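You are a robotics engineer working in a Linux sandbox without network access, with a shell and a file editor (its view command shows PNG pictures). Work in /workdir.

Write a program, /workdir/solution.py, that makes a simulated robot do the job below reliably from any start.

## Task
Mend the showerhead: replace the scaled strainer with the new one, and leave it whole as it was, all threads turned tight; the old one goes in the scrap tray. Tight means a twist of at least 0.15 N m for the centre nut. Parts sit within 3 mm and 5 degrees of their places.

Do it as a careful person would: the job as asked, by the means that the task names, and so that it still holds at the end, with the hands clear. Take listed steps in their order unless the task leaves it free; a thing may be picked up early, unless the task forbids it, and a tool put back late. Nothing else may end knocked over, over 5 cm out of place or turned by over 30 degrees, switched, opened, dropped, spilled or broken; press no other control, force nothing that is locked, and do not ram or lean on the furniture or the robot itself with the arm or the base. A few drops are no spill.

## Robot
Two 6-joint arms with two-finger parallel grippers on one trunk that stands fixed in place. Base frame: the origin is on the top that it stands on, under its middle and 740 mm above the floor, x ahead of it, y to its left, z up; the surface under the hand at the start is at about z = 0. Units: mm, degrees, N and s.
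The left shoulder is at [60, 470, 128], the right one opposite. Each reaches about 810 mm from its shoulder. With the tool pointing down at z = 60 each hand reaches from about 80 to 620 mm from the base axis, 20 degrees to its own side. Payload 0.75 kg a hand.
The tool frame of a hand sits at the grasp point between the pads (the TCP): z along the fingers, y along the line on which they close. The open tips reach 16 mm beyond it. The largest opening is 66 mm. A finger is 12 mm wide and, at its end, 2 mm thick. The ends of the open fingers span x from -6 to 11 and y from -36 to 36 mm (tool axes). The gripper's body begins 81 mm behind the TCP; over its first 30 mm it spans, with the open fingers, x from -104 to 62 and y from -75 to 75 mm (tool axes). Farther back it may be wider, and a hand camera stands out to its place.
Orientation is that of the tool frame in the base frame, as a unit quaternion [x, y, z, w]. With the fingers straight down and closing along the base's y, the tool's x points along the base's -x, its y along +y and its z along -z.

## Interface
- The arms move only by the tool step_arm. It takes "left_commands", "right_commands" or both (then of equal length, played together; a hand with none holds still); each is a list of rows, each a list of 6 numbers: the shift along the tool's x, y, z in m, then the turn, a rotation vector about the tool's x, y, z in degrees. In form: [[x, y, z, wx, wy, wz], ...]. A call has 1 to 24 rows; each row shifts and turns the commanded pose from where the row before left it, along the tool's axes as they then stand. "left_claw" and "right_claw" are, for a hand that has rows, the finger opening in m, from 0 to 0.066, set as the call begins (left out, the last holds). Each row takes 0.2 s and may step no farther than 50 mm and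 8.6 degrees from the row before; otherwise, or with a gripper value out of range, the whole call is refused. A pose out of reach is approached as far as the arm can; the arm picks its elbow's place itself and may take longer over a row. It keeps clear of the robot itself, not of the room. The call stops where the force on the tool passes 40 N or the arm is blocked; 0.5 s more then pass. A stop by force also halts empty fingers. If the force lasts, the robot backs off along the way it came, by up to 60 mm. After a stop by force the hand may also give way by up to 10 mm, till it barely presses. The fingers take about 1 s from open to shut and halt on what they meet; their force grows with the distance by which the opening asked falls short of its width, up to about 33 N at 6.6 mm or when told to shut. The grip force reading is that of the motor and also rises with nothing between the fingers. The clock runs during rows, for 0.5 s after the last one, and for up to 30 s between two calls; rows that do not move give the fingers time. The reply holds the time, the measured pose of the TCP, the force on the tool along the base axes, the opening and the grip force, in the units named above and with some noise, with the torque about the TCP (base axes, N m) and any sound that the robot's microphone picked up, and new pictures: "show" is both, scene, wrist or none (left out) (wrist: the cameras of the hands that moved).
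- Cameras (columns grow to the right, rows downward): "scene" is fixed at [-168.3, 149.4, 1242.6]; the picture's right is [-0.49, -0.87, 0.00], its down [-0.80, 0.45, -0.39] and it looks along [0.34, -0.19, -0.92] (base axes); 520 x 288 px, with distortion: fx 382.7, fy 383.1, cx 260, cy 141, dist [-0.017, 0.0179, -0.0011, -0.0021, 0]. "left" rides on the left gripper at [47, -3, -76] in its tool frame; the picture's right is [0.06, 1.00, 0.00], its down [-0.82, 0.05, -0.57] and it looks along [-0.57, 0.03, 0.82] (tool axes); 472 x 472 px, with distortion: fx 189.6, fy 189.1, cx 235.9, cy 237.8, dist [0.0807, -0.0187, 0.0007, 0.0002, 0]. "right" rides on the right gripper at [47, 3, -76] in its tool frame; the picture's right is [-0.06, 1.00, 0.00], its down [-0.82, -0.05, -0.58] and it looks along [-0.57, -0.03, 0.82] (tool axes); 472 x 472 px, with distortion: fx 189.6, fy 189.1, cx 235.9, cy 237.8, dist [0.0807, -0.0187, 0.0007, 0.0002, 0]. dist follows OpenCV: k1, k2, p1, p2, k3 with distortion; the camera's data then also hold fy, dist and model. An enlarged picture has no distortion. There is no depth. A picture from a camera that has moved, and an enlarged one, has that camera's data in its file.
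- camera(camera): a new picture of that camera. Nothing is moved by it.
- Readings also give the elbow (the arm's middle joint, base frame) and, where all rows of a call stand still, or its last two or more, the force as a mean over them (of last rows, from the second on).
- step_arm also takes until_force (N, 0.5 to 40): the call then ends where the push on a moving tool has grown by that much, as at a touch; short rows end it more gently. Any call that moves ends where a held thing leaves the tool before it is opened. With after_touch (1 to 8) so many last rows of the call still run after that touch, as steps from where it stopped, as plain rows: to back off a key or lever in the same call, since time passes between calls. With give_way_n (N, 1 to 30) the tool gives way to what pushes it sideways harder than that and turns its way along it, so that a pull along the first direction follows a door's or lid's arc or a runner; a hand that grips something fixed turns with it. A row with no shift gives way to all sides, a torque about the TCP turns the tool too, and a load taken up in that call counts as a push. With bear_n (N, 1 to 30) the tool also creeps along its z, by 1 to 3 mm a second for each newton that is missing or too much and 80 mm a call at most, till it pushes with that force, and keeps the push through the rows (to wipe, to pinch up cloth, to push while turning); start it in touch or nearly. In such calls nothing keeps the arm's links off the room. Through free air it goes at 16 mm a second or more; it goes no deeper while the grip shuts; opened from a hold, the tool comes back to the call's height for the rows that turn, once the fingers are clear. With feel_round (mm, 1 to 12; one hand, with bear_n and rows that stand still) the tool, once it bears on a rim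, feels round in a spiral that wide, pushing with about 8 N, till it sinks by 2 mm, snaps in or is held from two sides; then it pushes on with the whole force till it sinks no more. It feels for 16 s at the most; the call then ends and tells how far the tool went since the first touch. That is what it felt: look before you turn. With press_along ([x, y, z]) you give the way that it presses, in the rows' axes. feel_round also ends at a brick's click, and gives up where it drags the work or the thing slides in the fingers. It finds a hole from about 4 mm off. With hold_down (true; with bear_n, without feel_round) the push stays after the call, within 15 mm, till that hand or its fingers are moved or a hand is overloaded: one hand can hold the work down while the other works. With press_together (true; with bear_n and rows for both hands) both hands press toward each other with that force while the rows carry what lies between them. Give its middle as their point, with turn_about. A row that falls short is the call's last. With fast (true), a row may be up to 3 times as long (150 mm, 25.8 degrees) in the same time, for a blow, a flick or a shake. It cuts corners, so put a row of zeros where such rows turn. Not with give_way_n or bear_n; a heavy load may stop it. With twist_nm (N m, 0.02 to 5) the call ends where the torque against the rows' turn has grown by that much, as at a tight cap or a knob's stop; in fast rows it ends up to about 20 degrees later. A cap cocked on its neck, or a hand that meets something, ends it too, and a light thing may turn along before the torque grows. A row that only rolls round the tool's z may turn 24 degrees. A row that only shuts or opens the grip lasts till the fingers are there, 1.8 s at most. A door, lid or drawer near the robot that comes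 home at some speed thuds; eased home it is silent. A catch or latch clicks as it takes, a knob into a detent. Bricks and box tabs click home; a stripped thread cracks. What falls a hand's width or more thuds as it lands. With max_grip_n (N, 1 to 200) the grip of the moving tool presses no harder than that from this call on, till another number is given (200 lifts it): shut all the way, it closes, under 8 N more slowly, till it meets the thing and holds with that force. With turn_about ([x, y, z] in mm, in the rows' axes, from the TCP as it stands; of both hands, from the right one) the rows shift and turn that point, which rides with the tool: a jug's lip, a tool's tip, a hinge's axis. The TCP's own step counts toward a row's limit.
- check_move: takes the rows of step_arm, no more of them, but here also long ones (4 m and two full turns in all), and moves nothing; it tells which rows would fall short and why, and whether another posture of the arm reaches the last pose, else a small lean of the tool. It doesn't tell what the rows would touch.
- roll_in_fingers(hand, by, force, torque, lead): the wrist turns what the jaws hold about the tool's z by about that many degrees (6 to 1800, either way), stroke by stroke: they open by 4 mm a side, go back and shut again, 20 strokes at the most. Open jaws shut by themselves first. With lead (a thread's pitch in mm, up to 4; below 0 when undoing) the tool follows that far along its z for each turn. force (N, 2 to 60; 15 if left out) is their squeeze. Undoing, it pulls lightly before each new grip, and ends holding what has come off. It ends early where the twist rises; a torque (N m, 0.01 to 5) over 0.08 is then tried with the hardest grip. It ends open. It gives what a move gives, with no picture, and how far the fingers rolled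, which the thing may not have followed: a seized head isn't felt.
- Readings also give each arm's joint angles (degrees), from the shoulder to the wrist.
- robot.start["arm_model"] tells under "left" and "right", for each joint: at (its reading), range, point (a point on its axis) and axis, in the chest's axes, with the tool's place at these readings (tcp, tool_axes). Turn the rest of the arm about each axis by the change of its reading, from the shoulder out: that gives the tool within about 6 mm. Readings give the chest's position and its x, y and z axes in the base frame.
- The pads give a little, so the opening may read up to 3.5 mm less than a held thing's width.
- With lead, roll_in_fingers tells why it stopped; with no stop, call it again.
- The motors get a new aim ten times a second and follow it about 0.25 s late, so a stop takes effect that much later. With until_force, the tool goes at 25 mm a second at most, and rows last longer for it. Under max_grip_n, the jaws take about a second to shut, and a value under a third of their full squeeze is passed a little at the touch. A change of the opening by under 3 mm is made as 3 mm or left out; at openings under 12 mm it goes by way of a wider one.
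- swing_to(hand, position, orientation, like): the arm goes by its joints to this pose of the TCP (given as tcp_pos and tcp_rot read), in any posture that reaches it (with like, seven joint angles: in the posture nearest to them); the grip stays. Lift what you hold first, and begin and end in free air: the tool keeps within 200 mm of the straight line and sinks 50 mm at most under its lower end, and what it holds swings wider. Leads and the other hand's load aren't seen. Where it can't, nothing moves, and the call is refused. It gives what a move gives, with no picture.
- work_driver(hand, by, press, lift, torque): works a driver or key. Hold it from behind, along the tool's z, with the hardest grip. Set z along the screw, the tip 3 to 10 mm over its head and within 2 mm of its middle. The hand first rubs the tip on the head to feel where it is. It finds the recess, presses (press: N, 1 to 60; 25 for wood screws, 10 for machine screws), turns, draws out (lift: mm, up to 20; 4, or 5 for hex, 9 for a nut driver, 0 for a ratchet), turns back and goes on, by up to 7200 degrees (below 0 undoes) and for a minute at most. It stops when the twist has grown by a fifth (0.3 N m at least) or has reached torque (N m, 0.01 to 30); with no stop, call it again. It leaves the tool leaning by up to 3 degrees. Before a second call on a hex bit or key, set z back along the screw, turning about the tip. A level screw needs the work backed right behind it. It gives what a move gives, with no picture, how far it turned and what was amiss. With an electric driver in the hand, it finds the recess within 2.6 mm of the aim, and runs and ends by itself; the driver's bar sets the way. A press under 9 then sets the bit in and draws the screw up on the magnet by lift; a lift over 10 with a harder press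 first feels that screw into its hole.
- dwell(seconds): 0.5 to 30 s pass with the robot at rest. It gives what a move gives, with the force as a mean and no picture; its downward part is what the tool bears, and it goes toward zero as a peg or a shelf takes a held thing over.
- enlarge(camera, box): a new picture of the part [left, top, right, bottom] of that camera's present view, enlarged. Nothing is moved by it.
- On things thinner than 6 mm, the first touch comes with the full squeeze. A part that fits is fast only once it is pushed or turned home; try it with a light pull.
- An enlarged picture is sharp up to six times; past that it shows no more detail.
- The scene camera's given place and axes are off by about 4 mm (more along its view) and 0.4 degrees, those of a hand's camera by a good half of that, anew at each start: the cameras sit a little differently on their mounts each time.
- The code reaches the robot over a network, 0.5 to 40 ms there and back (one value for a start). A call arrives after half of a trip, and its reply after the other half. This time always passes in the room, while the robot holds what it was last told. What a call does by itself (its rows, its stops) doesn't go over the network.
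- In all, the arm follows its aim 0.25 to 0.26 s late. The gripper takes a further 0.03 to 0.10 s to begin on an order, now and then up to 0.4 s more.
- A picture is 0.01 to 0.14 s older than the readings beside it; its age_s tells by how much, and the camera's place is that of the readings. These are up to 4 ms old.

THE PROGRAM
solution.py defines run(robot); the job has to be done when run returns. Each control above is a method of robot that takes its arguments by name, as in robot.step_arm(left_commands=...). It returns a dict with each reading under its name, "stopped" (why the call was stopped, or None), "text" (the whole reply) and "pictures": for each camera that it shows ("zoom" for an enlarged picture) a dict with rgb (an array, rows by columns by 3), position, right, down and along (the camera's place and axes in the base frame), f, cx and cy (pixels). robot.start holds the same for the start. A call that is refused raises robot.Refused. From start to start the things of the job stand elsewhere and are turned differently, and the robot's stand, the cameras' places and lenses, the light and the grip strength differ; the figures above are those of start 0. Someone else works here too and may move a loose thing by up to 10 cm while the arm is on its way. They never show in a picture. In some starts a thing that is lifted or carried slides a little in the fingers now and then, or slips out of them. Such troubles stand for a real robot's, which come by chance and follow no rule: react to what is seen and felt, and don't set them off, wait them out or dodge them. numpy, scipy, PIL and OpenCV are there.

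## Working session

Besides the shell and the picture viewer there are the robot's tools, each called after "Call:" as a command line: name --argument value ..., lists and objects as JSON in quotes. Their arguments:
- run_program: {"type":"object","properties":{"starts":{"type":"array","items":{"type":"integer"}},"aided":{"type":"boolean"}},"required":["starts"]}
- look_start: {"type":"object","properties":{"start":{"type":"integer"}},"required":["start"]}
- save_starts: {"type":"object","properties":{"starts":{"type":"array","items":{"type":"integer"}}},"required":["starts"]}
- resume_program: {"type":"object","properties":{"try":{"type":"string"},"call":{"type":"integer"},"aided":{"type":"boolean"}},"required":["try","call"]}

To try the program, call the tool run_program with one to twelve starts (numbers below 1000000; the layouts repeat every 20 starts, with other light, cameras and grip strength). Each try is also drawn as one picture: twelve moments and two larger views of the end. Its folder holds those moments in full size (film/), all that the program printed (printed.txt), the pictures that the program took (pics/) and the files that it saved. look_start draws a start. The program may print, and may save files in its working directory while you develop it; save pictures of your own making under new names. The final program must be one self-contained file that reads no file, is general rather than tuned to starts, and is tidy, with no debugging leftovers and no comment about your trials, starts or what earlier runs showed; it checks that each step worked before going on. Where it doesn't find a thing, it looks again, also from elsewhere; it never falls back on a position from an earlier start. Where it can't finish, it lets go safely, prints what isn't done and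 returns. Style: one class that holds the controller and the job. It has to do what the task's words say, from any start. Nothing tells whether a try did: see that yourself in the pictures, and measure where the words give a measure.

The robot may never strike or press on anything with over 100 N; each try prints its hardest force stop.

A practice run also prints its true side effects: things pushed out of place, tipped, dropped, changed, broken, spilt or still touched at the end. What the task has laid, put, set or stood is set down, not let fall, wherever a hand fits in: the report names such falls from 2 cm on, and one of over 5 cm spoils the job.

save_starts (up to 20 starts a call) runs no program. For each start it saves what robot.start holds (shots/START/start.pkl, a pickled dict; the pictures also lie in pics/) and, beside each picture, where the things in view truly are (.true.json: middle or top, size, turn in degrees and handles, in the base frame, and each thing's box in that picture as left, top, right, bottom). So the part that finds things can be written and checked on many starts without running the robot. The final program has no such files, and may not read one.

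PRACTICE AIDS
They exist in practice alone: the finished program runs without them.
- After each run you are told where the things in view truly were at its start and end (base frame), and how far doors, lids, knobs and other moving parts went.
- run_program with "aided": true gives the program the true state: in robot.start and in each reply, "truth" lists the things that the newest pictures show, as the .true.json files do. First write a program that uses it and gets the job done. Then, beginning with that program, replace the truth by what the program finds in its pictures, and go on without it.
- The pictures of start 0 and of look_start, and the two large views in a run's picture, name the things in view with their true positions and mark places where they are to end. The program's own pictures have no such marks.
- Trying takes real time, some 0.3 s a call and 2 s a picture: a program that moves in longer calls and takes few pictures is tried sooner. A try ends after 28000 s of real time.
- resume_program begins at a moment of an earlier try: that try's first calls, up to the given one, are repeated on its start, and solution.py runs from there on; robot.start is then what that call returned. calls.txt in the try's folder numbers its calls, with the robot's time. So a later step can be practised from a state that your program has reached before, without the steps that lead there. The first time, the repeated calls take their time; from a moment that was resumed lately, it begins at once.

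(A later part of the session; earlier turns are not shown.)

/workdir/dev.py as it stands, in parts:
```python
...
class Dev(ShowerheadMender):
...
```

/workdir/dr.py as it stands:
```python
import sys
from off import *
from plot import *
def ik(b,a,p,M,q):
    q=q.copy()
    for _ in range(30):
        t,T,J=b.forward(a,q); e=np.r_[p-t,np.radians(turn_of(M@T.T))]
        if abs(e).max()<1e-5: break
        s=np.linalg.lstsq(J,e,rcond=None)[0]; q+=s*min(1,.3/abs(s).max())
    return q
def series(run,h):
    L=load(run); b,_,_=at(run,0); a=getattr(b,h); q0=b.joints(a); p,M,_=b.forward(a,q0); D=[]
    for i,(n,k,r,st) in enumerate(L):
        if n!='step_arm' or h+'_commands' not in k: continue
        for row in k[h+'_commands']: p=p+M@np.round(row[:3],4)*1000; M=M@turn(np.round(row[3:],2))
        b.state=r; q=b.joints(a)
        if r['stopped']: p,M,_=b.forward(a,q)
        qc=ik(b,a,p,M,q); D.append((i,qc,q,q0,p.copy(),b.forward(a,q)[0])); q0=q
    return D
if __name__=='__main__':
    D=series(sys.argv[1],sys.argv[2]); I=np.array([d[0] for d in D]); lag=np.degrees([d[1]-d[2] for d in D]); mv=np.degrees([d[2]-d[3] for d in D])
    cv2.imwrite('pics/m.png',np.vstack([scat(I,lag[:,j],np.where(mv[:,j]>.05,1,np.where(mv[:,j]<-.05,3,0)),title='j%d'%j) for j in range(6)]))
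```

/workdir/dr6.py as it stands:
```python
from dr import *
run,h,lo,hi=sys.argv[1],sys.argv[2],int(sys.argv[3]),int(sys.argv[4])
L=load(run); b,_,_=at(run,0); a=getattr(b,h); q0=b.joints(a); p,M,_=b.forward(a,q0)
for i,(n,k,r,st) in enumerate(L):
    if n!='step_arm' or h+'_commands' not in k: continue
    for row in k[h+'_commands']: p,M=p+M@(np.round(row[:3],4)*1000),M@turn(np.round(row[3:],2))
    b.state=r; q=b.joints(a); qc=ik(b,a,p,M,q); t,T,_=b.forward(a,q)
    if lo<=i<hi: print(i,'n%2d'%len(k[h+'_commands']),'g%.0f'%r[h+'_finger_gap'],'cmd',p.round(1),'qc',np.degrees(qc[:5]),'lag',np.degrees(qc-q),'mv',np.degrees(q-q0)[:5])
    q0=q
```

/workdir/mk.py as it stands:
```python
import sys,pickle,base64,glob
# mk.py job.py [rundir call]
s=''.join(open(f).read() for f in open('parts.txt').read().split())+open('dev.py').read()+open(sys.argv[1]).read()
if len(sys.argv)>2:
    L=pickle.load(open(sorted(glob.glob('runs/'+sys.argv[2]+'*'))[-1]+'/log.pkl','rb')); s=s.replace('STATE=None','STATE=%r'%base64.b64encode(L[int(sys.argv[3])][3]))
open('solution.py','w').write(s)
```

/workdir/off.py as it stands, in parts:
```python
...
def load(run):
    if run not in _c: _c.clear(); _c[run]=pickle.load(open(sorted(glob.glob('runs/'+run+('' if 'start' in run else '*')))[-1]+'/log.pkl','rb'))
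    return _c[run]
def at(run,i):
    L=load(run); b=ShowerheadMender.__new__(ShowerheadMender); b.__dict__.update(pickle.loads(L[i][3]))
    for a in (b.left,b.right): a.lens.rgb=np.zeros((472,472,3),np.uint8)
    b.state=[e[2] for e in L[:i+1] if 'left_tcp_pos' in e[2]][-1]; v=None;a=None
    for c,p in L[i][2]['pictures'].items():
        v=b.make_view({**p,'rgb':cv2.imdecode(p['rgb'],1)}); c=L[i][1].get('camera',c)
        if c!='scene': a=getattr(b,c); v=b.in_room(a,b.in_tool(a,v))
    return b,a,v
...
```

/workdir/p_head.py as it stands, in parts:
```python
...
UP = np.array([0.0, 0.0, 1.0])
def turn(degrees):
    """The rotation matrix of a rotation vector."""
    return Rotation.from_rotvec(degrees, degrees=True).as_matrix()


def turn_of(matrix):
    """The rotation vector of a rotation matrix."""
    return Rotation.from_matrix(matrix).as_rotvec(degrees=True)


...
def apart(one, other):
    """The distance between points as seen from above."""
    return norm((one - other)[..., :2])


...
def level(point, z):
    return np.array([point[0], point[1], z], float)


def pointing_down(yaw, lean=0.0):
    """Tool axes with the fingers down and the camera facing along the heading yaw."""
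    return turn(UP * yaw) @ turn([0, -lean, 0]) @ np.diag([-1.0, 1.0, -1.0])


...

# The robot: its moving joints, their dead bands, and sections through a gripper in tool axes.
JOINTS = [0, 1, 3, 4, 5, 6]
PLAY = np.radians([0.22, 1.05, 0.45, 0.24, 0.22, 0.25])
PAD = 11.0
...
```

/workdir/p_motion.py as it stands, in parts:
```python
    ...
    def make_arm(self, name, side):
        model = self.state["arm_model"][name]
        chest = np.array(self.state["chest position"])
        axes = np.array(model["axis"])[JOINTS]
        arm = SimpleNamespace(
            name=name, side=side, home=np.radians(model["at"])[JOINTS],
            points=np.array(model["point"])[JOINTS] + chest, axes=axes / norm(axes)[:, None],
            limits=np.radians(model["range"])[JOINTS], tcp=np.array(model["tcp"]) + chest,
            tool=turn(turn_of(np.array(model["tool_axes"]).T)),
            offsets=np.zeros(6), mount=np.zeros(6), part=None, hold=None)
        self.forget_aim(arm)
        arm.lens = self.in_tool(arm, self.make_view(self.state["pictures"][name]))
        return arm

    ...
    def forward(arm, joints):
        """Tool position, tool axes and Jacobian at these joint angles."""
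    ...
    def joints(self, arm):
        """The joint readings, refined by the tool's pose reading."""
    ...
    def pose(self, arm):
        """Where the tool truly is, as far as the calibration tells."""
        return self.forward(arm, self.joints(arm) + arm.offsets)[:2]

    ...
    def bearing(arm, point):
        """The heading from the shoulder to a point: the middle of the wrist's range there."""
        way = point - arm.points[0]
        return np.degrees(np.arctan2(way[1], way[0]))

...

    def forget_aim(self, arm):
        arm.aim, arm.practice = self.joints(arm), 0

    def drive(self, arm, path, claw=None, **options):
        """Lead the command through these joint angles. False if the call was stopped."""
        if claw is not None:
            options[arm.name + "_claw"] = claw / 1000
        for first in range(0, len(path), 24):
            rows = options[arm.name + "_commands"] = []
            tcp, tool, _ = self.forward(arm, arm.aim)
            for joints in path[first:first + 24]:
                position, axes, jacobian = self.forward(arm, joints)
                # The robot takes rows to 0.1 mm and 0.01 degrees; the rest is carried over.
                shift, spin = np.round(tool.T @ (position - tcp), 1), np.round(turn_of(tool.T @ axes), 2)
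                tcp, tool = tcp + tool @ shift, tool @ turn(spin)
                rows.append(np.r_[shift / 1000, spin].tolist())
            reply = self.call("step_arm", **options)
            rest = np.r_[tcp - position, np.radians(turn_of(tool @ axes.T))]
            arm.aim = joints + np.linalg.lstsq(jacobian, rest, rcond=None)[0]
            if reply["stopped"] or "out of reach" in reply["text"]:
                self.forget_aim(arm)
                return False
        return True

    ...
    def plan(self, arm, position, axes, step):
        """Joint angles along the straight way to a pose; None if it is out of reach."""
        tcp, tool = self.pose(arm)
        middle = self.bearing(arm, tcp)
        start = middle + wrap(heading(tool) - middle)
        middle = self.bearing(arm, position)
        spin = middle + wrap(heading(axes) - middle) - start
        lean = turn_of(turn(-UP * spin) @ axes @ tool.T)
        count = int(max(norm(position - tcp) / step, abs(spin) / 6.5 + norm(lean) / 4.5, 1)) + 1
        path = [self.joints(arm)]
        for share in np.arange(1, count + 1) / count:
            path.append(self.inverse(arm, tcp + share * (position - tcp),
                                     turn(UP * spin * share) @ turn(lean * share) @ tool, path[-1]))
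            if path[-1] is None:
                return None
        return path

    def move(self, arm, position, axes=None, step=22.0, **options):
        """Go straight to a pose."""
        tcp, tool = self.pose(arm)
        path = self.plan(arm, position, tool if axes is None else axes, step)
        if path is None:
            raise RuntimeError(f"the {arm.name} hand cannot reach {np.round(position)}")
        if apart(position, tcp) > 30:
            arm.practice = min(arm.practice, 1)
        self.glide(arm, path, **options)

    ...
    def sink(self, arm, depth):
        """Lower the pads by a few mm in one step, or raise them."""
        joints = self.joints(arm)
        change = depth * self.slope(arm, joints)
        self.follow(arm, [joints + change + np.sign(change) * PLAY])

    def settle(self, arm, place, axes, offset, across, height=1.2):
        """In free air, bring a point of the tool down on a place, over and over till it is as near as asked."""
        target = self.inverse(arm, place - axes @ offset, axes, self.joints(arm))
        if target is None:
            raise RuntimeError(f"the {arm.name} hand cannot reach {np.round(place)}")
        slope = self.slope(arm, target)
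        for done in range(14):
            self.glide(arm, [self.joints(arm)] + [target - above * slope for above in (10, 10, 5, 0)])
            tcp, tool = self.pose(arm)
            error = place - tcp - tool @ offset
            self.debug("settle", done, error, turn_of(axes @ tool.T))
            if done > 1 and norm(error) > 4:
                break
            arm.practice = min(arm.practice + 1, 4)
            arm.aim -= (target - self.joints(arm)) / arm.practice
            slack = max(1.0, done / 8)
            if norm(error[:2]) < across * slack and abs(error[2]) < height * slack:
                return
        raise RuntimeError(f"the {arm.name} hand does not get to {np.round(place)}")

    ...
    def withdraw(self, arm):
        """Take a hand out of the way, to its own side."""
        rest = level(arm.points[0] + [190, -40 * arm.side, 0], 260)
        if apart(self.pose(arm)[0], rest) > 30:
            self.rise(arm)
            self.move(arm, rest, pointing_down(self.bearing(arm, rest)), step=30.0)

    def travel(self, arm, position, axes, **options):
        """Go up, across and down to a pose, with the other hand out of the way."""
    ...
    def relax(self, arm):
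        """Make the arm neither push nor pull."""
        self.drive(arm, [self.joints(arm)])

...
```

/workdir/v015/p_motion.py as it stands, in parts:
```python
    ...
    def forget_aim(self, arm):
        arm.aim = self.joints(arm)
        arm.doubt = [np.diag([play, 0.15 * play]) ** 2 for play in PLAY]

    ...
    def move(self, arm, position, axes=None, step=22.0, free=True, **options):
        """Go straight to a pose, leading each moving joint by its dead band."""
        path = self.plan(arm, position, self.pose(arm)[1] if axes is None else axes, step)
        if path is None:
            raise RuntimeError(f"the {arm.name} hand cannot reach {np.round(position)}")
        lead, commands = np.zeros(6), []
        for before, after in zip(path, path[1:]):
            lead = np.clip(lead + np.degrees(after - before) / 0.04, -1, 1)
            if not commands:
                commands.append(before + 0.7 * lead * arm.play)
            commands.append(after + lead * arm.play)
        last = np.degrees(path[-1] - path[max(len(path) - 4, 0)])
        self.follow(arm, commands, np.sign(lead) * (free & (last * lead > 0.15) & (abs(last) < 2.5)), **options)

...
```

```bash
cd /workdir && python3 dr6.py 018_start1 left 0 60 | cut -c1-170
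```

```text
2 n24 g66 cmd [607.5 394.5 145.2] qc [  7.77  47.42  31.47   0.21 101.9 ] lag [ 0.07  0.34 -0.52 -0.7   0.01 -0.07] mv [-43.67  32.2  -34.45   0.89   2.53]
3 n 1 g66 cmd [607.5 394.5 145.2] qc [  7.77  47.42  31.47   0.21 101.9 ] lag [ 0.09  0.21 -0.24 -0.7  -0.1   0.07] mv [-0.02  0.14 -0.28  0.    0.11]
4 n 4 g66 cmd [605.7 392.1 149.8] qc [ 8.22 44.38 36.28 -0.27 98.49] lag [ 0.38 -2.19  0.1  -1.01 -0.02  0.1 ] mv [ 0.16 -0.64  4.47 -0.18 -3.48]
5 n 7 g66 cmd [605.6 392.1 109.6] qc [ 8.21 45.57 41.8  -0.27 93.88] lag [ 0.23  0.19 -0.31 -0.83  0.16  0.08] mv [ 0.14 -1.19  5.92 -0.18 -4.79]
6 n 7 g66 cmd [607.1 393.8 121.8] qc [ 8.23 44.69 41.07 -0.86 94.24] lag [ 0.35  0.11  0.26 -1.06 -0.15  0.2 ] mv [-0.11 -0.8  -1.3  -0.36  0.67]
7 n 7 g66 cmd [606.7 393.7 120.7] qc [ 8.29 44.65 41.36 -0.98 94.08] lag [ 0.33 -0.08  0.76 -0.96 -0.31  0.26] mv [ 0.09  0.15 -0.2  -0.22 -0.01]
8 n 7 g66 cmd [606.3 393.7 120.1] qc [ 8.3  44.59 41.59 -0.99 94.  ] lag [ 0.37 -0.01  0.62 -1.1  -0.39  0.41] mv [-0.04 -0.13  0.37  0.13  0.  ]
9 n 7 g66 cmd [606.2 393.7 119.8] qc [ 8.31 44.55 41.73 -1.02 93.9 ] lag [ 0.26 -0.04  0.76 -0.82 -0.37  0.31] mv [ 0.12 -0.01 -0.01 -0.32 -0.12]
10 n 7 g66 cmd [606.1 393.7 119.4] qc [ 8.3  44.54 41.82 -0.98 93.86] lag [ 0.28 -0.1   0.67 -0.9  -0.55  0.36] mv [-0.03  0.05  0.17  0.12  0.14]
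11 n 7 g66 cmd [606.2 393.8 119.5] qc [ 8.28 44.5  41.87 -0.96 93.79] lag [ 0.57 -0.2  -0.15 -1.26  0.16  0.61] mv [-0.31  0.06  0.88  0.38 -0.78]
12 n 1 g66 cmd [606.9 396.  128.1] qc [ 7.86 43.58 41.92 -0.47 93.65] lag [ 0.18 -1.11  0.81 -0.75 -0.65  0.16] mv [-0.03 -0.   -0.92 -0.01  0.68]
13 n 2 g66 cmd [607.5 397.3 150.4] qc [ 7.54 42.28 40.05  0.05 95.02] lag [ 0.15 -2.21 -0.75 -0.67  0.3  -0.13] mv [-0.29 -0.2  -0.31  0.44  0.41]
14 n 7 g66 cmd [606.2 393.3 120.8] qc [ 8.37 44.45 41.71 -1.05 93.9 ] lag [ 0.37  0.08 -0.05 -1.03 -0.07  0.09] mv [ 0.61 -0.12  0.96 -0.75 -0.74]
15 n 2 g66 cmd [605.7 393.3 114.2] qc [ 8.5  44.66 42.6  -1.4  93.25] lag [ 0.41  0.02  0.83 -1.18 -0.61  0.48] mv [ 0.09  0.26  0.01 -0.2  -0.12]
16 n 7 g66 cmd [606.4 393.3 121. ] qc [ 8.36 44.46 41.65 -1.05 93.92] lag [ 0.46  0.03  0.27 -1.05 -0.04  0.48] mv [-0.19 -0.2  -0.39  0.22  0.1 ]
17 n 1 g66 cmd [607.6 394.9 134. ] qc [ 8.08 43.38 41.16 -0.78 94.06] lag [ 0.14 -1.15  0.46 -0.8  -0.52  0.06] mv [ 0.04  0.1  -0.68  0.01  0.62]
18 n 2 g66 cmd [607.5 395.5 154.1] qc [ 7.82 42.16 39.55 -0.23 95.34] lag [ 0.13 -2.35  0.03 -0.71 -0.19  0.14] mv [-0.25 -0.01 -1.18  0.46  0.94]
19 n 6 g66 cmd [606.3 393.1 120.8] qc [ 8.39 44.5  41.64 -1.06 93.95] lag [ 0.36  0.2  -0.93 -0.79  0.48  0.3 ] mv [ 0.33 -0.22  3.05 -0.75 -2.06]
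20 n 2 g66 cmd [605.2 393.7 111.7] qc [ 8.54 44.64 43.12 -1.61 92.91] lag [ 0.43  0.38 -0.07 -0.81  0.19  0.58] mv [ 0.09 -0.03  0.62 -0.53 -0.75]
21 n 7 g66 cmd [606.6 392.9 121.8] qc [ 8.38 44.53 41.37 -1.   94.09] lag [ 0.35  0.06  0.31 -0.93 -0.09  0.29] mv [-0.08  0.21 -2.13  0.73  1.46]
22 n 1 g66 cmd [607.8 393.6 135.8] qc [ 8.21 43.48 40.63 -0.79 94.4 ] lag [ 0.16 -1.    0.58 -0.79 -0.47  0.06] mv [ 0.01  0.01 -1.    0.07  0.7 ]
23 n 2 g66 cmd [608.4 394.3 158.4] qc [ 7.92 42.24 38.6  -0.18 95.79] lag [ 0.09 -2.17  0.23 -0.77 -0.26  0.11] mv [-0.22 -0.07 -1.69  0.59  1.18]
24 n 7 g66 cmd [606.5 392.9 121.3] qc [ 8.37 44.57 41.39 -0.99 94.1 ] lag [ 0.39  0.26 -0.14 -1.09  0.09  0.3 ] mv [ 0.16 -0.1   3.16 -0.49 -2.04]
25 n 2 g66 cmd [606.3 392.8 116.1] qc [ 8.49 44.71 42.14 -1.25 93.46] lag [ 0.39  0.1   0.62 -1.12 -0.64  0.54] mv [ 0.12  0.3  -0.01 -0.23  0.09]
26 n 7 g66 cmd [606.6 393.1 121.1] qc [ 8.37 44.61 41.36 -1.02 94.12] lag [ 0.38 -0.08  0.41 -0.96 -0.12  0.25] mv [-0.12  0.08 -0.57  0.07  0.14]
27 n 1 g66 cmd [607.9 394.2 133.9] qc [ 8.16 43.71 40.57 -0.8  94.45] lag [ 0.16 -1.04 -0.15 -0.82 -0.03 -0.03] mv [ 0.01  0.06 -0.22  0.08  0.25]
28 n 2 g66 cmd [607.9 394.9 152. ] qc [ 7.86 42.47 39.38 -0.17 95.38] lag [-0.   -2.22 -0.3  -0.68 -0.01  0.1 ] mv [-0.13 -0.06 -1.04  0.48  0.91]
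29 n 7 g66 cmd [606.4 393.  121. ] qc [ 8.38 44.57 41.47 -1.01 94.07] lag [ 0.32  0.18  0.19 -0.92 -0.01  0.15] mv [ 0.2  -0.31  1.6  -0.59 -1.31]
30 n 2 g66 cmd [606.5 392.7 116.3] qc [ 8.55 44.75 42.03 -1.42 93.5 ] lag [ 0.38  0.12  0.63 -1.12 -0.38  0.49] mv [ 0.11  0.26  0.12 -0.22 -0.2 ]
31 n 5 g66 cmd [607.8 393.1 156.2] qc [  8.36  46.76  30.59  -1.08 102.31] lag [ 0.17 -0.52  1.   -0.82 -0.48  0.01] mv [  0.02   2.64 -11.81   0.04   8.91]
32 n23 g66 cmd [605.6 395.3 171.8] qc [  7.98  44.47  31.84  -0.49 101.83] lag [ 0.19 -1.83 -0.42 -0.77  0.28  0.36] mv [-0.4  -0.98  2.67  0.54 -1.24]
33 n 4 g66 cmd [605.6 392.8 160.7] qc [ 8.41 43.5  35.78 -0.97 98.86] lag [ 0.43 -2.41  0.36 -1.09 -0.25  0.16] mv [ 0.19 -0.39  3.16 -0.17 -2.45]
34 n 7 g66 cmd [606.3 393.2 120.5] qc [ 8.36 44.61 41.47 -0.96 94.16] lag [ 0.37 -0.38  0.57 -1.19 -0.45  0.2 ] mv [ 0.   -0.92  5.49  0.11 -4.5 ]
35 n 7 g66 cmd [606.4 393.3 121.1] qc [ 8.36 44.51 41.56 -1.02 94.06] lag [ 0.4  -0.08  0.84 -1.11 -0.56  0.3 ] mv [-0.02 -0.4  -0.18 -0.13  0.02]
36 n 7 g66 cmd [606.2 393.3 120.4] qc [ 8.37 44.47 41.74 -1.04 93.94] lag [ 0.33  0.08  0.34 -0.87 -0.25  0.33] mv [ 0.08 -0.2   0.68 -0.26 -0.43]
37 n 7 g66 cmd [606.3 393.4 120.2] qc [ 8.35 44.52 41.69 -1.   93.95] lag [ 0.4   0.23 -0.24 -1.12  0.12  0.5 ] mv [-0.09 -0.09  0.54  0.29 -0.36]
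38 n 7 g66 cmd [606.5 393.4 120.4] qc [ 8.36 44.58 41.54 -1.03 94.04] lag [ 0.34 -0.    0.73 -0.93 -0.58  0.48] mv [ 0.06  0.29 -1.12 -0.22  0.79]
39 n 7 g66 cmd [606.5 393.3 119.9] qc [ 8.36 44.56 41.68 -1.01 93.92] lag [ 0.53 -0.18  0.54 -1.23 -0.39  0.21] mv [-0.19  0.15  0.33  0.32 -0.31]
40 n 7 g66 cmd [606.4 393.1 120.2] qc [ 8.4  44.52 41.71 -1.06 93.91] lag [ 0.4  -0.11  1.03 -1.16 -0.56  0.19] mv [ 0.18 -0.11 -0.46 -0.12  0.15]
41 n 1 g66 cmd [607.8 393.6 134.4] qc [ 8.21 43.52 40.83 -0.75 94.3 ] lag [ 0.19 -1.1   0.83 -0.74 -0.69  0.04] mv [ 0.01 -0.01 -0.68 -0.11  0.52]
42 n 2 g66 cmd [608.1 394.9 155.7] qc [ 7.92 42.2  39.19 -0.31 95.5 ] lag [ 0.22 -2.4   0.18 -0.82 -0.19  0.28] mv [-0.33 -0.02 -1.    0.52  0.7 ]
43 n 6 g66 cmd [606.1 393.2 119.5] qc [ 8.4  44.46 41.95 -1.08 93.79] lag [ 0.49 -0.2   0.86 -1.09 -0.32  0.44] mv [ 0.22  0.06  2.09 -0.51 -1.58]
44 n 2 g66 cmd [606.9 393.7 113.5] qc [ 8.47 44.86 42.35 -1.45 93.18] lag [ 0.48 -0.34  1.26 -1.25 -0.81  0.57] mv [ 0.08  0.54 -0.   -0.21 -0.12]
45 n 7 g66 cmd [605.9 393.1 119.5] qc [ 8.42 44.46 41.95 -1.09 93.85] lag [ 0.34 -0.22  0.75 -0.99 -0.56  0.18] mv [ 0.08 -0.52  0.11  0.1   0.42]
46 n 1 g66 cmd [606.3 393.8 131.4] qc [ 8.28 43.5  41.43 -0.92 94.22] lag [ 0.2  -1.18  0.3  -0.82 -0.31  0.04] mv [ 0.   -0.   -0.07  0.    0.12]
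47 n 2 g66 cmd [606.3 394.9 149.4] qc [ 7.97 42.17 40.44 -0.38 95.01] lag [ 0.2  -2.45  0.05 -0.76 -0.18  0.22] mv [-0.31 -0.05 -0.73  0.48  0.66]
48 n 7 g66 cmd [606.  393.2 119.7] qc [ 8.4  44.4  42.01 -1.06 93.77] lag [ 0.47 -0.07 -0.   -0.97 -0.06  0.26] mv [ 0.16 -0.15  1.62 -0.47 -1.36]
49 n 2 g66 cmd [605.4 394.  111.5] qc [ 8.48 44.65 43.13 -1.49 92.93] lag [ 0.39  0.18 -0.66 -0.95  0.52  0.51] mv [ 0.16 -0.    1.77 -0.46 -1.42]
50 n 7 g66 cmd [606.1 392.9 120.5] qc [ 8.42 44.4  41.87 -1.04 93.85] lag [ 0.42  0.29  0.29 -1.03 -0.21  0.22] mv [-0.09 -0.36 -2.21  0.54  1.65]
51 n 1 g66 cmd [606.7 394.  135. ] qc [ 8.21 43.05 41.58 -0.8  93.99] lag [ 0.2  -1.07 -0.33 -0.81 -0.01  0.  ] mv [ 0.02  0.02  0.34  0.01 -0.06]
52 n 2 g66 cmd [606.  395.  150.6] qc [ 7.92 41.75 40.98 -0.24 94.62] lag [ 0.08 -2.17 -0.3  -0.73 -0.14  0.09] mv [-0.18 -0.21 -0.63  0.49  0.75]
53 n 7 g66 cmd [606.2 392.9 119.8] qc [ 8.42 44.51 41.8  -1.04 93.89] lag [ 0.37 -0.09  0.42 -1.05 -0.19  0.34] mv [ 0.21  0.68  0.11 -0.49 -0.67]
54 n 2 g66 cmd [606.3 392.5 113.1] qc [ 8.59 44.87 42.41 -1.4  93.26] lag [ 0.44  0.05  0.81 -1.3  -0.54  0.52] mv [ 0.1   0.23  0.22 -0.1  -0.28]
55 n 7 g66 cmd [606.1 393.1 120. ] qc [ 8.4  44.48 41.81 -1.04 93.9 ] lag [ 0.44 -0.13 -0.01 -1.25 -0.01  0.34] mv [-0.18 -0.21  0.22  0.3   0.12]
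56 n 1 g66 cmd [606.6 393.8 129.9] qc [ 8.17 43.52 41.68 -0.64 93.94] lag [ 0.23 -1.06  0.48 -0.84 -0.49  0.05] mv [-0.02 -0.04 -0.62 -0.01  0.51]
57 n 2 g66 cmd [606.8 395.1 151. ] qc [ 7.85 42.17 40.12 -0.1  95.13] lag [ 0.06 -2.38  0.06 -0.69 -0.25  0.1 ] mv [-0.16 -0.02 -1.14  0.39  0.96]
58 n 7 g66 cmd [606.3 393.1 120.9] qc [ 8.41 44.46 41.68 -1.09 93.97] lag [ 0.37  0.08  0.49 -1.18 -0.32  0.54] mv [ 0.26 -0.18  1.13 -0.5  -1.09]
59 n 2 g66 cmd [606.3 392.5 116.5] qc [ 8.59 44.66 42.17 -1.38 93.49] lag [ 0.37 -0.01  0.36 -1.08 -0.34  0.51] mv [ 0.17  0.29  0.63 -0.4  -0.45]
```

```bash
cd /workdir && cat > sag.py <<'E'
from dr import *
S=[]
for run in ('015_start1','015_start0','015_start4','015_start7','018_start1','018_start7'):
  for h in ('left','right'):
    L=load(run); b,_,_=at(run,0); a=getattr(b,h); q0=b.joints(a); qi=q0.copy(); p,M=np.zeros(3),np.eye(3); R=[]
    for i,(n,k,r,st) in enumerate(L):
        if n!='step_arm' or h+'_commands' not in k: continue
        if r['stopped']: break
        rows=np.array(k[h+'_commands'])
        for row in rows: p,M=p+M@(np.round(row[:3],4)*1000),M@turn(np.round(row[3:],2))
        b.state=r; q=b.joints(a); t,T,J=b.forward(a,q); mvr=rows[abs(rows).max(1)>1e-4]
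        if r[h+'_finger_gap']>41 and len(rows)>3 and len(mvr):
            w=np.degrees(np.linalg.solve(J,np.r_[T@mvr[-1,:3]*1000,T@np.radians(mvr[-1,3:])]))
            slow=run[:3]=='018' and len(rows) in(6,7) and abs(w).max()<1.5
            ok=(abs(w)>.3)&(abs(w)<4)&(np.degrees(q-q0)*np.sign(w)>.8) | slow
            if ok.any() and (not slow or i%3==0): R.append((p.copy(),M.copy(),q,t,T,J,np.sign(w)*ok,slow,apart(np.array(r[h+'_elbow']),a.points[0])*np.sign(q[1]+.2)))
        q0=q
    if R: S.append((run,h,b,a,qi,apart(np.array(L[0][2][h+'_elbow']),a.points[0]),R))
def res(x,show=False):
    out=[]
    for run,h,b,a,qi,e0,R in S:
        sag=lambda J,e: np.radians(np.r_[0,x[0],x[1],x[15],x[15],0]*-J[2]/500+np.r_[0,x[2]*e/500,0,0,0,0])
        p0,M0,_=b.forward(a,qi-sag(b.forward(a,qi)[2],e0)); E=[]
        for p,M,q,t,T,J,w,slow,e in R:
            lag=np.linalg.solve(J,np.r_[p0+M0@p-t,np.radians(turn_of(M0@M@T.T))])
            t2,T2,J2=b.forward(a,q+lag); lag+=np.linalg.solve(J2,np.r_[p0+M0@p-t2,np.radians(turn_of(M0@M@T2.T))])
            E.append((np.degrees(lag+sag(J,e))-w*(x[3:9] if slow else x[9:15]))*abs(w))
        E=np.array(E); out.append(E)
        if show: n=np.maximum((E!=0).sum(0),1); print(run,h,len(E),E.sum(0)/n,np.sqrt((E**2).sum(0)/n))
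    return np.vstack(out).ravel()
x=np.r_[0,0,0,np.degrees(PLAY),np.degrees(PLAY),0]
for free in ([],[0,1],[0,1,2,15]):
    idx=free+list(range(3,15))
    def f(y): z=x.copy(); z[idx]=y; return res(z)
    s=least_squares(f,x[idx],loss='soft_l1',f_scale=.4,max_nfev=6); z=x.copy(); z[idx]=s.x; print(z,s.cost); res(z,True)
E
time python3 sag.py
```

```text
[0.   0.   0.   0.35 0.23 0.26 1.08 0.19 0.58 0.05 0.69 0.26 0.18 0.29 0.18 0.  ] 68.29791381425268
015_start1 left 63 [ 0.02 -0.07 -0.08  0.1   0.04  0.03] [0.16 0.53 0.31 0.28 0.21 0.29]
015_start1 right 47 [ 0.04  0.19 -0.06  0.06  0.08  0.18] [0.21 0.47 0.28 0.37 0.17 0.44]
015_start0 left 42 [-0.07  0.26 -0.26  0.16  0.11 -0.1 ] [0.19 0.53 0.38 0.46 0.23 0.34]
015_start0 right 50 [-0.05 -0.15  0.03  0.21 -0.07 -0.1 ] [0.2  0.37 0.3  0.3  0.33 0.27]
015_start4 left 41 [-0.03  0.05 -0.01  0.09 -0.06 -0.04] [0.15 0.46 0.36 0.37 0.37 0.28]
015_start4 right 48 [-0.07 -0.13 -0.01  0.11 -0.06 -0.12] [0.15 0.57 0.36 0.32 0.31 0.24]
015_start7 left 33 [-0.01 -0.56  0.26  0.06 -0.23  0.16] [0.16 0.82 0.62 0.21 0.46 0.37]
015_start7 right 13 [ 0.01 -0.2   0.    0.03 -0.1  -0.02] [0.12 0.44 0.23 0.26 0.24 0.18]
018_start1 left 71 [ 0.02 -0.03 -0.03 -0.01  0.01  0.03] [0.11 0.39 0.31 0.2  0.25 0.3 ]
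018_start1 right 1 [ 0.    0.45 -0.22  0.    0.    0.  ] [0.   0.45 0.22 0.   0.   0.  ]
018_start7 left 69 [-0.01 -0.24 -0.08 -0.04  0.03  0.01] [0.13 0.49 0.3  0.23 0.28 0.33]
018_start7 right 1 [ 0.   -0.09  0.04  0.    0.25  0.  ] [0.   0.09 0.04 0.   0.25 0.  ]
[1.29 0.42 0.   0.08 0.74 0.29 0.15 0.18 0.11 0.17 0.93 0.37 0.23 0.26 0.21 0.  ] 43.51670470747166
015_start1 left 63 [ 0.05 -0.07 -0.1  -0.05  0.04  0.05] [0.15 0.33 0.25 0.17 0.19 0.21]
015_start1 right 47 [ 0.05  0.04  0.04  0.01 -0.04  0.06] [0.17 0.3  0.26 0.14 0.15 0.23]
015_start0 left 42 [-0.02  0.13 -0.14 -0.01  0.02 -0.09] [0.13 0.36 0.29 0.17 0.21 0.21]
015_start0 right 50 [ 0.05 -0.08  0.06 -0.01 -0.05  0.02] [0.19 0.27 0.3  0.17 0.3  0.27]
015_start4 left 41 [-0.    0.01  0.06  0.05 -0.12  0.04] [0.16 0.27 0.29 0.11 0.35 0.23]
015_start4 right 48 [-0.03 -0.05 -0.02  0.14 -0.05 -0.04] [0.13 0.36 0.27 0.25 0.26 0.19]
015_start7 left 33 [-0.15 -0.18 -0.06  0.07 -0.04 -0.26] [0.28 0.43 0.47 0.16 0.35 0.35]
015_start7 right 13 [ 0.05 -0.11  0.05 -0.03 -0.13  0.08] [0.11 0.26 0.2  0.22 0.26 0.19]
018_start1 left 71 [ 0.03 -0.04 -0.06  0.05  0.03  0.02] [0.09 0.26 0.32 0.14 0.26 0.16]
018_start1 right 1 [ 0.    0.24 -0.02  0.    0.    0.  ] [0.   0.24 0.02 0.   0.   0.  ]
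018_start7 left 69 [-0.03 -0.09 -0.05  0.15  0.02 -0.03] [0.1  0.27 0.3  0.2  0.27 0.19]
018_start7 right 1 [ 0.   -0.16  0.15  0.    0.14  0.  ] [0.   0.16 0.15 0.   0.14 0.  ]
[0.93 0.41 0.74 0.11 0.76 0.29 0.28 0.18 0.15 0.16 1.04 0.37 0.22 0.26 0.2  0.21] 42.34600910966756
015_start1 left 63 [ 0.04 -0.08 -0.1  -0.03  0.04  0.05] [0.15 0.28 0.25 0.16 0.19 0.2 ]
015_start1 right 47 [ 0.05 -0.01  0.03  0.01 -0.02  0.06] [0.18 0.25 0.26 0.15 0.14 0.22]
015_start0 left 42 [-0.02  0.07 -0.15  0.01  0.03 -0.09] [0.13 0.3  0.29 0.17 0.21 0.21]
015_start0 right 50 [ 0.03 -0.09  0.05  0.02 -0.05 -0.  ] [0.19 0.25 0.3  0.15 0.3  0.27]
015_start4 left 41 [-0.   -0.04  0.06  0.06 -0.1   0.03] [0.16 0.23 0.29 0.12 0.35 0.23]
015_start4 right 48 [-0.04 -0.05 -0.02  0.13 -0.04 -0.05] [0.13 0.32 0.28 0.24 0.26 0.19]
015_start7 left 33 [-0.13 -0.17 -0.05  0.08 -0.04 -0.22] [0.24 0.37 0.47 0.14 0.34 0.29]
015_start7 right 13 [ 0.05 -0.15  0.05 -0.02 -0.12  0.06] [0.1  0.25 0.19 0.2  0.25 0.19]
018_start1 left 71 [ 0.03 -0.06 -0.06  0.1   0.03  0.03] [0.09 0.28 0.31 0.16 0.26 0.16]
018_start1 right 1 [ 0.    0.12 -0.03  0.    0.    0.  ] [0.   0.12 0.03 0.   0.   0.  ]
018_start7 left 69 [-0.02 -0.12 -0.05  0.19  0.02 -0.01] [0.1  0.3  0.3  0.23 0.26 0.19]
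018_start7 right 1 [ 0.   -0.24  0.14  0.    0.15  0.  ] [0.   0.24 0.14 0.   0.15 0.  ]
real	0m51.746s
user	0m52.874s
sys	0m0.196s
```

```bash
cd /workdir && cat > dr6.py <<'E'
from dr import *
run,h,lo,hi=sys.argv[1],sys.argv[2],int(sys.argv[3]),int(sys.argv[4])
L=load(run); b,_,_=at(run,0); a=getattr(b,h); q0=b.joints(a)
sag=lambda q:np.radians([0,1.29,.42,0,0,0])*-b.forward(a,q)[2][2]/500
p,M,_=b.forward(a,q0-sag(q0))
for i,(n,k,r,st) in enumerate(L):
    if n!='step_arm' or h+'_commands' not in k: continue
    for row in k[h+'_commands']: p,M=p+M@(np.round(row[:3],4)*1000),M@turn(np.round(row[3:],2))
    b.state=r; q=b.joints(a)
    if r['stopped']: p,M,_=b.forward(a,q-sag(q)*(len(sys.argv)>5)); print(i,r['stopped'])
    qc=ik(b,a,p,M,q)+sag(q); t,T,_=b.forward(a,q)
    if lo<=i<hi: print(i,'n%2d'%len(k[h+'_commands']),'g%.0f'%r[h+'_finger_gap'],'p',t.round(1),'q',np.degrees(q[:5]).round(1),'lag',np.degrees(qc-q),'mv',np.degrees(q-q0)[:5].round(1))
    q0=q
E
python3 dr6.py 015_start7 left 178 192;  python3 dr6.py 015_start7 left 251 266; grep -i "reach\|stop" runs/015_start7/out.txt | cut -c1-200
```

```text
178 n 1 g42 p [364.4 -11.8 129.2] q [59.7 45.6 38.2 -5.8 91.8] lag [-0.02 -0.47 -0.19 -0.1  -0.01  0.06] mv [ 0.   0.  -0.9 -0.1  0.1]
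179 n 2 g24 p [367.1  -9.6 129.6] q [59.5 45.6 38.2 -6.2 91.9] lag [ 0.19 -0.44 -0.2   0.3  -0.14  0.07] mv [-0.2 -0.   0.  -0.4  0.1]
180 n 6 g24 p [367.6  -7.6 129.7] q [59.4 45.4 38.5 -6.2 92. ] lag [ 0.32 -0.25 -0.52  0.33 -0.26  0.46] mv [-0.1 -0.2  0.3 -0.   0.1]
181 stopped in row 14 (left hand): the held thing left the tool; the commanded pose is now the measured one
181 n14 g0 p [359.6 -16.2 134.9] q [60.3 45.2 37.9 -5.5 91.7] lag [0.   1.47 0.27 0.   0.   0.  ] mv [ 0.9 -0.2 -0.6  0.7 -0.4]
182 n 1 g0 p [359.6 -16.2 134.9] q [60.3 45.2 37.9 -5.5 91.7] lag [0.   1.47 0.27 0.   0.   0.  ] mv [0. 0. 0. 0. 0.]
183 n 2 g42 p [358.1 -15.2 135. ] q [60.4 45.2 37.9 -5.5 92.1] lag [-0.09  1.51  0.23  0.03 -0.44  0.22] mv [ 0.1 -0.   0.  -0.   0.4]
184 n13 g42 p [357.8 -15.9 134.5] q [60.4 45.2 38.  -5.4 91.9] lag [-0.08  1.54  0.09 -0.08 -0.21 -0.37] mv [-0.  -0.   0.1  0.1 -0.2]
186 n 4 g42 p [357.  -15.8 147.1] q [60.4 46.9 32.4 -5.4 96.5] lag [-0.05  2.03  0.57  0.01 -0.67  0.35] mv [ 0.1  1.7 -5.6  0.   4.6]
187 n 4 g42 p [360.4  -8.  152.6] q [ 59.8  48.1  29.   -5.8 100.3] lag [-0.34  2.61 -0.59 -0.05  0.07  0.05] mv [-0.6  1.2 -3.4 -0.4  3.8]
189 n24 g66 p [292.5  94.4 255.1] q [60.6 15.4 64.5 -5.2 97.6] lag [ 0.02  0.06  0.85 -0.04 -0.12  0.95] mv [  0.7 -32.7  35.5   0.6  -2.7]
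190 n 9 g66 p [268.7 132.2 290.2] q [ 60.8   6.8  69.7  -5.1 100.6] lag [ 0.16  0.7  -0.02 -0.18  0.35  0.79] mv [ 0.2 -8.6  5.2  0.1  3. ]
253 stopped in row 14 (left hand): the held thing left the tool; the commanded pose is now the measured one
181 stopped in row 14 (left hand): the held thing left the tool; the commanded pose is now the measured one
251 n 2 g25 p [360.3 -24.  130.9] q [ 60.6  54.2  21.4  -5.8 101.7] lag [-0.12  3.93 -6.69  0.03  3.07 -0.04] mv [-0.  -0.1 -0.4 -0.   0.3]
252 n 6 g25 p [360.4 -24.2 130.9] q [ 60.6  54.1  21.6  -5.7 101.5] lag [-0.11  4.05 -6.91 -0.03  3.27  0.38] mv [-0.  -0.1  0.2  0.1 -0.2]
253 stopped in row 14 (left hand): the held thing left the tool; the commanded pose is now the measured one
253 n14 g0 p [361.5 -23.7 139.3] q [ 60.5  53.7  20.7  -5.7 102. ] lag [0.   1.49 0.25 0.   0.   0.  ] mv [-0.1 -0.4 -0.9 -0.   0.5]
254 n 1 g0 p [361.4 -23.6 139.1] q [ 60.5  53.7  20.8  -5.7 102. ] lag [-0.    1.51  0.18 -0.    0.03 -0.  ] mv [ 0.  -0.   0.1  0.  -0. ]
255 n 2 g42 p [361.6 -24.1 140.7] q [ 60.5  54.4  19.1  -5.7 102.9] lag [ 0.01  0.8   1.89 -0.03 -0.85  0.03] mv [-0.   0.7 -1.7  0.   0.9]
256 n13 g42 p [361.2 -24.2 132.3] q [ 60.5  54.5  20.5  -5.7 102.1] lag [-0.    0.74  0.36 -0.02 -0.   -0.75] mv [ 0.   0.1  1.4  0.  -0.8]
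258 n 5 g42 p [359.1 -25.7 118.8] q [60.6 53.2 25.8 -5.2 98.6] lag [ 0.18  0.14  0.85 -0.16 -0.09  0.1 ] mv [ 0.1 -1.4  5.3  0.5 -3.5]
259 n 2 g42 p [359.1 -23.7 124.9] q [60.5 53.  24.8 -5.2 99.8] lag [-0.19  0.01  1.2  -0.02 -0.69  0.29] mv [-0.1 -0.1 -1.   0.   1.2]
260 n 2 g42 p [360.4 -25.  123.3] q [60.5 52.9 25.4 -5.2 98.8] lag [-0.19  2.54 -0.48  0.04  0.41  0.07] mv [-0.  -0.1  0.6 -0.  -0.9]
261 n 2 g42 p [360.1 -24.3 122.9] q [60.5 52.9 25.4 -5.2 99.1] lag [0.03 2.54 0.15 0.02 0.24 0.18] mv [-0.   0.  -0.   0.   0.2]
262 n 2 g42 p [359.9 -24.  120.8] q [60.5 53.  25.8 -5.2 98.9] lag [ 0.01  2.57 -0.2   0.01  0.42  0.2 ] mv [ 0.   0.   0.4  0.  -0.1]
263 n 1 g42 p [360.1 -24.6 127.7] q [60.5 52.9 24.5 -5.2 99.6] lag [ 0.01  1.3   1.54  0.05 -0.76  0.23] mv [ 0.  -0.  -1.3 -0.   0.7]
264 n 2 g25 p [361.  -24.  122.5] q [60.4 52.6 26.1 -5.3 98.5] lag [ 0.09  1.63 -0.1   0.1   0.35  0.06] mv [-0.1 -0.3  1.6 -0.1 -1.1]
265 n 6 g25 p [360.9 -24.1 122.6] q [60.4 53.2 25.  -5.3 99.3] lag [ 0.08  1.06  1.03  0.11 -0.42  0.38] mv [ 0.   0.6 -1.1 -0.   0.8]
  # 181 {'stopped': 'stopped in row 14 (left hand): the held thing left the tool; the commanded pose is now the measured one'}
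  # 211 {'left hand out of reach, approached as far as the arm can': 'row 1 (row 1: the arm is stretched; short by 9.0 mm and 1.0 degrees)'}
  # 253 {'stopped': 'stopped in row 14 (left hand): the held thing left the tool; the commanded pose is now the measured one'}
Trouble: the left hand cannot reach [340. -23. 145.].
```

```bash
cd /workdir
python3 - <<'E'
s=open('p_motion.py').read()
s=s.replace('''    def forget_aim(self, arm):
        arm.aim, arm.practice = self.joints(arm), 0
''','''    def command_for(self, arm, joints):
        """The pose to ask for, so that the arm sags to these joint angles under its weight."""
        return self.forward(arm, joints + SAG * self.forward(arm, joints)[2][2])
''')
s=s.replace("self.forget_aim(arm)","arm.aim = self.joints(arm)")
s=s.replace("tcp, tool, _ = self.forward(arm, arm.aim)","tcp, tool, _ = self.command_for(arm, arm.aim)")
s=s.replace("position, axes, jacobian = self.forward(arm, joints)","position, axes, jacobian = self.command_for(arm, joints)")
s=s.replace('''        tcp, tool = self.pose(arm)
        path = self.plan(arm, position, tool if axes is None else axes, step)
''','''        path = self.plan(arm, position, self.pose(arm)[1] if axes is None else axes, step)
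''')
s=s.replace('''        if apart(position, tcp) > 30:
            arm.practice = min(arm.practice, 1)
''','')
s=s.replace('''            arm.practice = min(arm.practice + 1, 4)
            arm.aim -= (target - self.joints(arm)) / arm.practice
''','''            arm.aim -= 0.3 * (target - self.joints(arm))
''')
s=s.replace("(10, 10, 5, 0)","self.ABOVE")
open('p_motion.py','w').write(s)
s=open('p_head.py').read()
s=s.replace("PLAY = np.radians([0.22, 1.05, 0.45, 0.24, 0.22, 0.25])","PLAY = np.radians([0.13, 0.9, 0.35, 0.2, 0.22, 0.18])\nSAG = np.radians([0, 1.29, 0.42, 0, 0, 0]) / 500")
s=s.replace("# The robot: its moving joints, their dead bands, and sections through a gripper in tool axes.","# The robot: its moving joints, their dead bands, their sag for each mm of lever, and, in tool axes,\n# the middle of the pads and sections through a gripper.")
open('p_head.py','w').write(s)
E
cat > j7.py <<'E'
def job(b):
    a=b.left; h='left'
    b.withdraw(b.right); Dev.debug=lambda *a:None
    for r,z in ((552,122),(500,122),(300,60)):
        pos=level(a.points[0]+turn(UP*-8)@[r,0,0],z)
        for b.ABOVE in ((10,10,0),(16,16,0),(20,20,12,0)):
            M=pointing_down(b.bearing(a,pos)-135); off=np.array([0,0,11.]); place=pos+M@off
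            b.travel(a,pos+20*UP,M); E=[]; S=[]; U=[]; t=b.pose(a)[0]-pos-20*UP
            for i in range(20):
                b.settle(a,place,M,off,99,99); p,T=b.pose(a); E.append(p+T@off-place)
                if i>=10 and i%2: b.sink(a,6); p2,T=b.pose(a); S.append(p2+T@off-place-E[-1])
                elif i>=10: b.relax(a); b.sink(a,-5); p2,T=b.pose(a); U.append(p2+T@off-place-E[-1])
            E=np.array(E); print(r,z,b.ABOVE,'travel',t,'first',E[0],'rms',np.sqrt((E[2:]**2).mean(0)),'sink',np.mean(S,0),np.std(S,0),'up',np.mean(U,0),np.std(U,0))
E
python3 mk.py j7.py
```

```text
(no output)
```

Call:
run_program --starts '[7,1]' --aided true

```text
start 7: the program ran to its end; ended at 480 s after 331 calls; force stops 0; side effects: none; picture: runs/019_start7/film.png
truly, at the start (base frame, mm): new strainer middle [344.0, 105.0, 18.0], turned -176.0 degrees; spray plate middle [365.0, 10.0, 97.0], turned -90.0 degrees; centre nut middle [365.0, 10.0, 112.0], turned -90.0 degrees; scrap tray top [445.0, -190.0, 15.0], turned -90.0 degrees; scrap tray middle [445.0, -190.0, 24.0], turned -90.0 degrees; showerhead middle [365.0, 10.0, 63.0], turned -90.0 degrees; showerhead work board middle [375.0, 10.0, 6.0], turned -90.0 degrees; showerhead leaflet middle [641.0, -10.0, 133.0], turned -89.0 degrees
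truly, at the end (base frame, mm): new strainer middle [344.0, 105.0, 18.0], turned -176.0 degrees; spray plate middle [365.0, 10.0, 97.0], turned -90.0 degrees; centre nut middle [365.0, 10.0, 112.0], turned -90.0 degrees; scrap tray top [445.0, -190.0, 15.0], turned -90.0 degrees; scrap tray middle [445.0, -190.0, 24.0], turned -90.0 degrees; showerhead middle [365.0, 10.0, 63.0], turned -90.0 degrees; showerhead work board middle [375.0, 10.0, 6.0], turned -90.0 degrees
300 60 (20, 20, 12, 0) travel [-1.   -0.39  0.17] first [ 0.15  0.6  -0.19] rms [0.75 0.64 0.69] sink [ 0.68  0.16 -6.38] [0.51 0.44 0.52] up [ 0.42 -0.35  5.66] [0.89 0.62 0.75]

start 1: the program ran to its end; ended at 473 s after 331 calls; force stops 0; side effects: none; picture: runs/019_start1/film.png
truly, at the start (base frame, mm): new strainer middle [344.0, 207.0, 18.0], turned -54.0 degrees; spray plate middle [315.0, 10.0, 97.0], turned -90.0 degrees; centre nut middle [315.0, 10.0, 112.0], turned -90.0 degrees; scrap tray top [395.0, -190.0, 15.0], turned -90.0 degrees; showerhead middle [315.0, 10.0, 63.0], turned -90.0 degrees; scrap tray middle [395.0, -190.0, 24.0], turned -90.0 degrees; showerhead work board middle [325.0, 10.0, 6.0], turned -90.0 degrees; showerhead leaflet middle [599.0, -3.0, 133.0], turned -89.0 degrees
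truly, at the end (base frame, mm): new strainer middle [344.0, 207.0, 18.0], turned -54.0 degrees; spray plate middle [315.0, 10.0, 97.0], turned -90.0 degrees; centre nut middle [315.0, 10.0, 112.0], turned -90.0 degrees; scrap tray top [395.0, -190.0, 15.0], turned -90.0 degrees; scrap tray middle [395.0, -190.0, 24.0], turned -90.0 degrees; showerhead middle [315.0, 10.0, 63.0], turned -90.0 degrees; showerhead work board middle [325.0, 10.0, 6.0], turned -90.0 degrees
300 60 (20, 20, 12, 0) travel [ 0.28 -0.38  0.86] first [-0.11 -0.75  0.51] rms [0.7  0.51 0.49] sink [ 0.36  0.26 -5.98] [0.46 0.42 0.51] up [ 0.19 -0.82  5.23] [0.51 0.54 0.55]
```

```bash
cd /workdir && cat runs/019_start*/out.txt
```

```text
552 122 (10, 10, 0) travel [-0.11 -0.97 -7.38] first [ 0.11 -1.07 -1.93] rms [0.77 0.94 3.04] sink [-0.08 -0.07 -4.29] [0.23 0.47 0.7 ] up [-0.07 -0.71  6.31] [0.89 0.64 2.63]
552 122 (16, 16, 0) travel [ 0.31 -0.07  2.02] first [0.6  0.89 0.23] rms [0.86 0.67 1.5 ] sink [-0.03 -0.08 -5.68] [0.3  0.53 0.68] up [-0.66 -0.98  3.98] [0.37 0.56 0.88]
552 122 (20, 20, 12, 0) travel [ 0.52 -1.38  0.71] first [-0.96  0.76 -5.51] rms [0.54 0.53 1.98] sink [-0.06  0.3  -5.29] [0.35 0.51 0.54] up [-0.22 -0.86  5.62] [0.73 0.34 3.54]
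500 122 (10, 10, 0) travel [-0.09  0.02 -2.92] first [-0.2   0.04  0.1 ] rms [0.56 0.57 1.26] sink [ 0.26  0.14 -5.38] [0.33 0.35 0.44] up [-0.73 -1.09  1.87] [1.04 0.2  1.27]
500 122 (16, 16, 0) travel [-0.22 -0.   -4.4 ] first [ 0.62 -0.38  2.01] rms [0.76 0.73 0.91] sink [-0.12  0.13 -5.64] [0.68 0.59 0.76] up [-0.41 -1.24  1.78] [0.72 0.34 1.05]
500 122 (20, 20, 12, 0) travel [-0.34  0.02 -5.5 ] first [0.34 0.63 0.28] rms [0.57 0.51 0.89] sink [ 0.06  0.02 -6.39] [0.4  0.29 0.39] up [-0.06 -1.16  3.2 ] [0.85 0.67 1.31]
300 60 (10, 10, 0) travel [-1.24  0.62 -1.67] first [-0.97  0.42 -0.93] rms [0.61 0.48 0.8 ] sink [ 0.08 -0.02 -6.28] [0.42 0.24 0.51] up [-0.06 -0.71  5.36] [0.23 0.87 0.52]
300 60 (16, 16, 0) travel [-0.48 -0.04 -0.73] first [ 0.21 -0.26 -0.74] rms [0.76 0.65 0.56] sink [ 0.05 -0.15 -5.95] [0.46 0.44 0.42] up [ 0.24 -0.79  5.09] [0.57 0.55 0.51]
300 60 (20, 20, 12, 0) travel [ 0.28 -0.38  0.86] first [-0.11 -0.75  0.51] rms [0.7  0.51 0.49] sink [ 0.36  0.26 -5.98] [0.46 0.42 0.51] up [ 0.19 -0.82  5.23] [0.51 0.54 0.55]
552 122 (10, 10, 0) travel [ 0.11  0.53 -6.4 ] first [ -0.9    0.49 -11.04] rms [0.67 0.56 1.71] sink [-0.14  0.19 -4.89] [0.28 0.46 1.89] up [-0.19 -0.    9.34] [0.79 0.61 3.06]
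552 122 (16, 16, 0) travel [-0.64 -1.99  4.21] first [ 0.67 -0.8   3.19] rms [0.67 0.74 2.5 ] sink [ 0.2   0.08 -5.32] [0.24 0.55 1.87] up [-0.   -0.07  6.4 ] [0.31 0.5  1.48]
552 122 (20, 20, 12, 0) travel [0.63 0.31 1.3 ] first [ 0.51  0.12 -1.42] rms [0.68 0.83 1.26] sink [-0.34  0.01 -6.15] [0.15 0.48 0.92] up [-1.08 -0.15  2.96] [0.15 0.49 1.56]
500 122 (10, 10, 0) travel [ 1.02 -0.46 -3.  ] first [ 0.26  0.09 -0.17] rms [0.75 0.86 1.45] sink [-0.41  0.16 -5.16] [0.45 0.38 0.3 ] up [-0.8  -0.26  3.86] [0.79 0.6  1.4 ]
500 122 (16, 16, 0) travel [ 1.09 -0.07 -2.25] first [0.99 0.33 1.57] rms [0.61 0.71 0.84] sink [-0.34  0.01 -6.25] [0.24 0.33 0.75] up [-0.43 -0.07  3.56] [0.71 0.47 1.49]
500 122 (20, 20, 12, 0) travel [ 0.12 -0.04 -2.18] first [0.15 0.1  0.4 ] rms [0.61 0.85 0.69] sink [-0.07 -0.22 -5.77] [0.21 0.51 0.69] up [-0.13 -0.57  4.29] [0.34 0.3  1.18]
300 60 (10, 10, 0) travel [ 0.53 -0.74 -1.23] first [-0.01  0.26 -1.18] rms [0.58 0.58 0.63] sink [-0.03 -0.13 -6.  ] [0.49 0.46 0.36] up [-0.14 -0.09  6.57] [0.5  0.56 0.49]
300 60 (16, 16, 0) travel [ 0.84 -0.41  0.87] first [0.07 1.1  0.59] rms [0.74 0.57 0.63] sink [-0.24  0.09 -6.05] [0.45 0.41 0.2 ] up [-0.39 -0.72  5.24] [0.81 1.07 0.51]
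300 60 (20, 20, 12, 0) travel [-1.   -0.39  0.17] first [ 0.15  0.6  -0.19] rms [0.75 0.64 0.69] sink [ 0.68  0.16 -6.38] [0.51 0.44 0.52] up [ 0.42 -0.35  5.66] [0.89 0.62 0.75]
```

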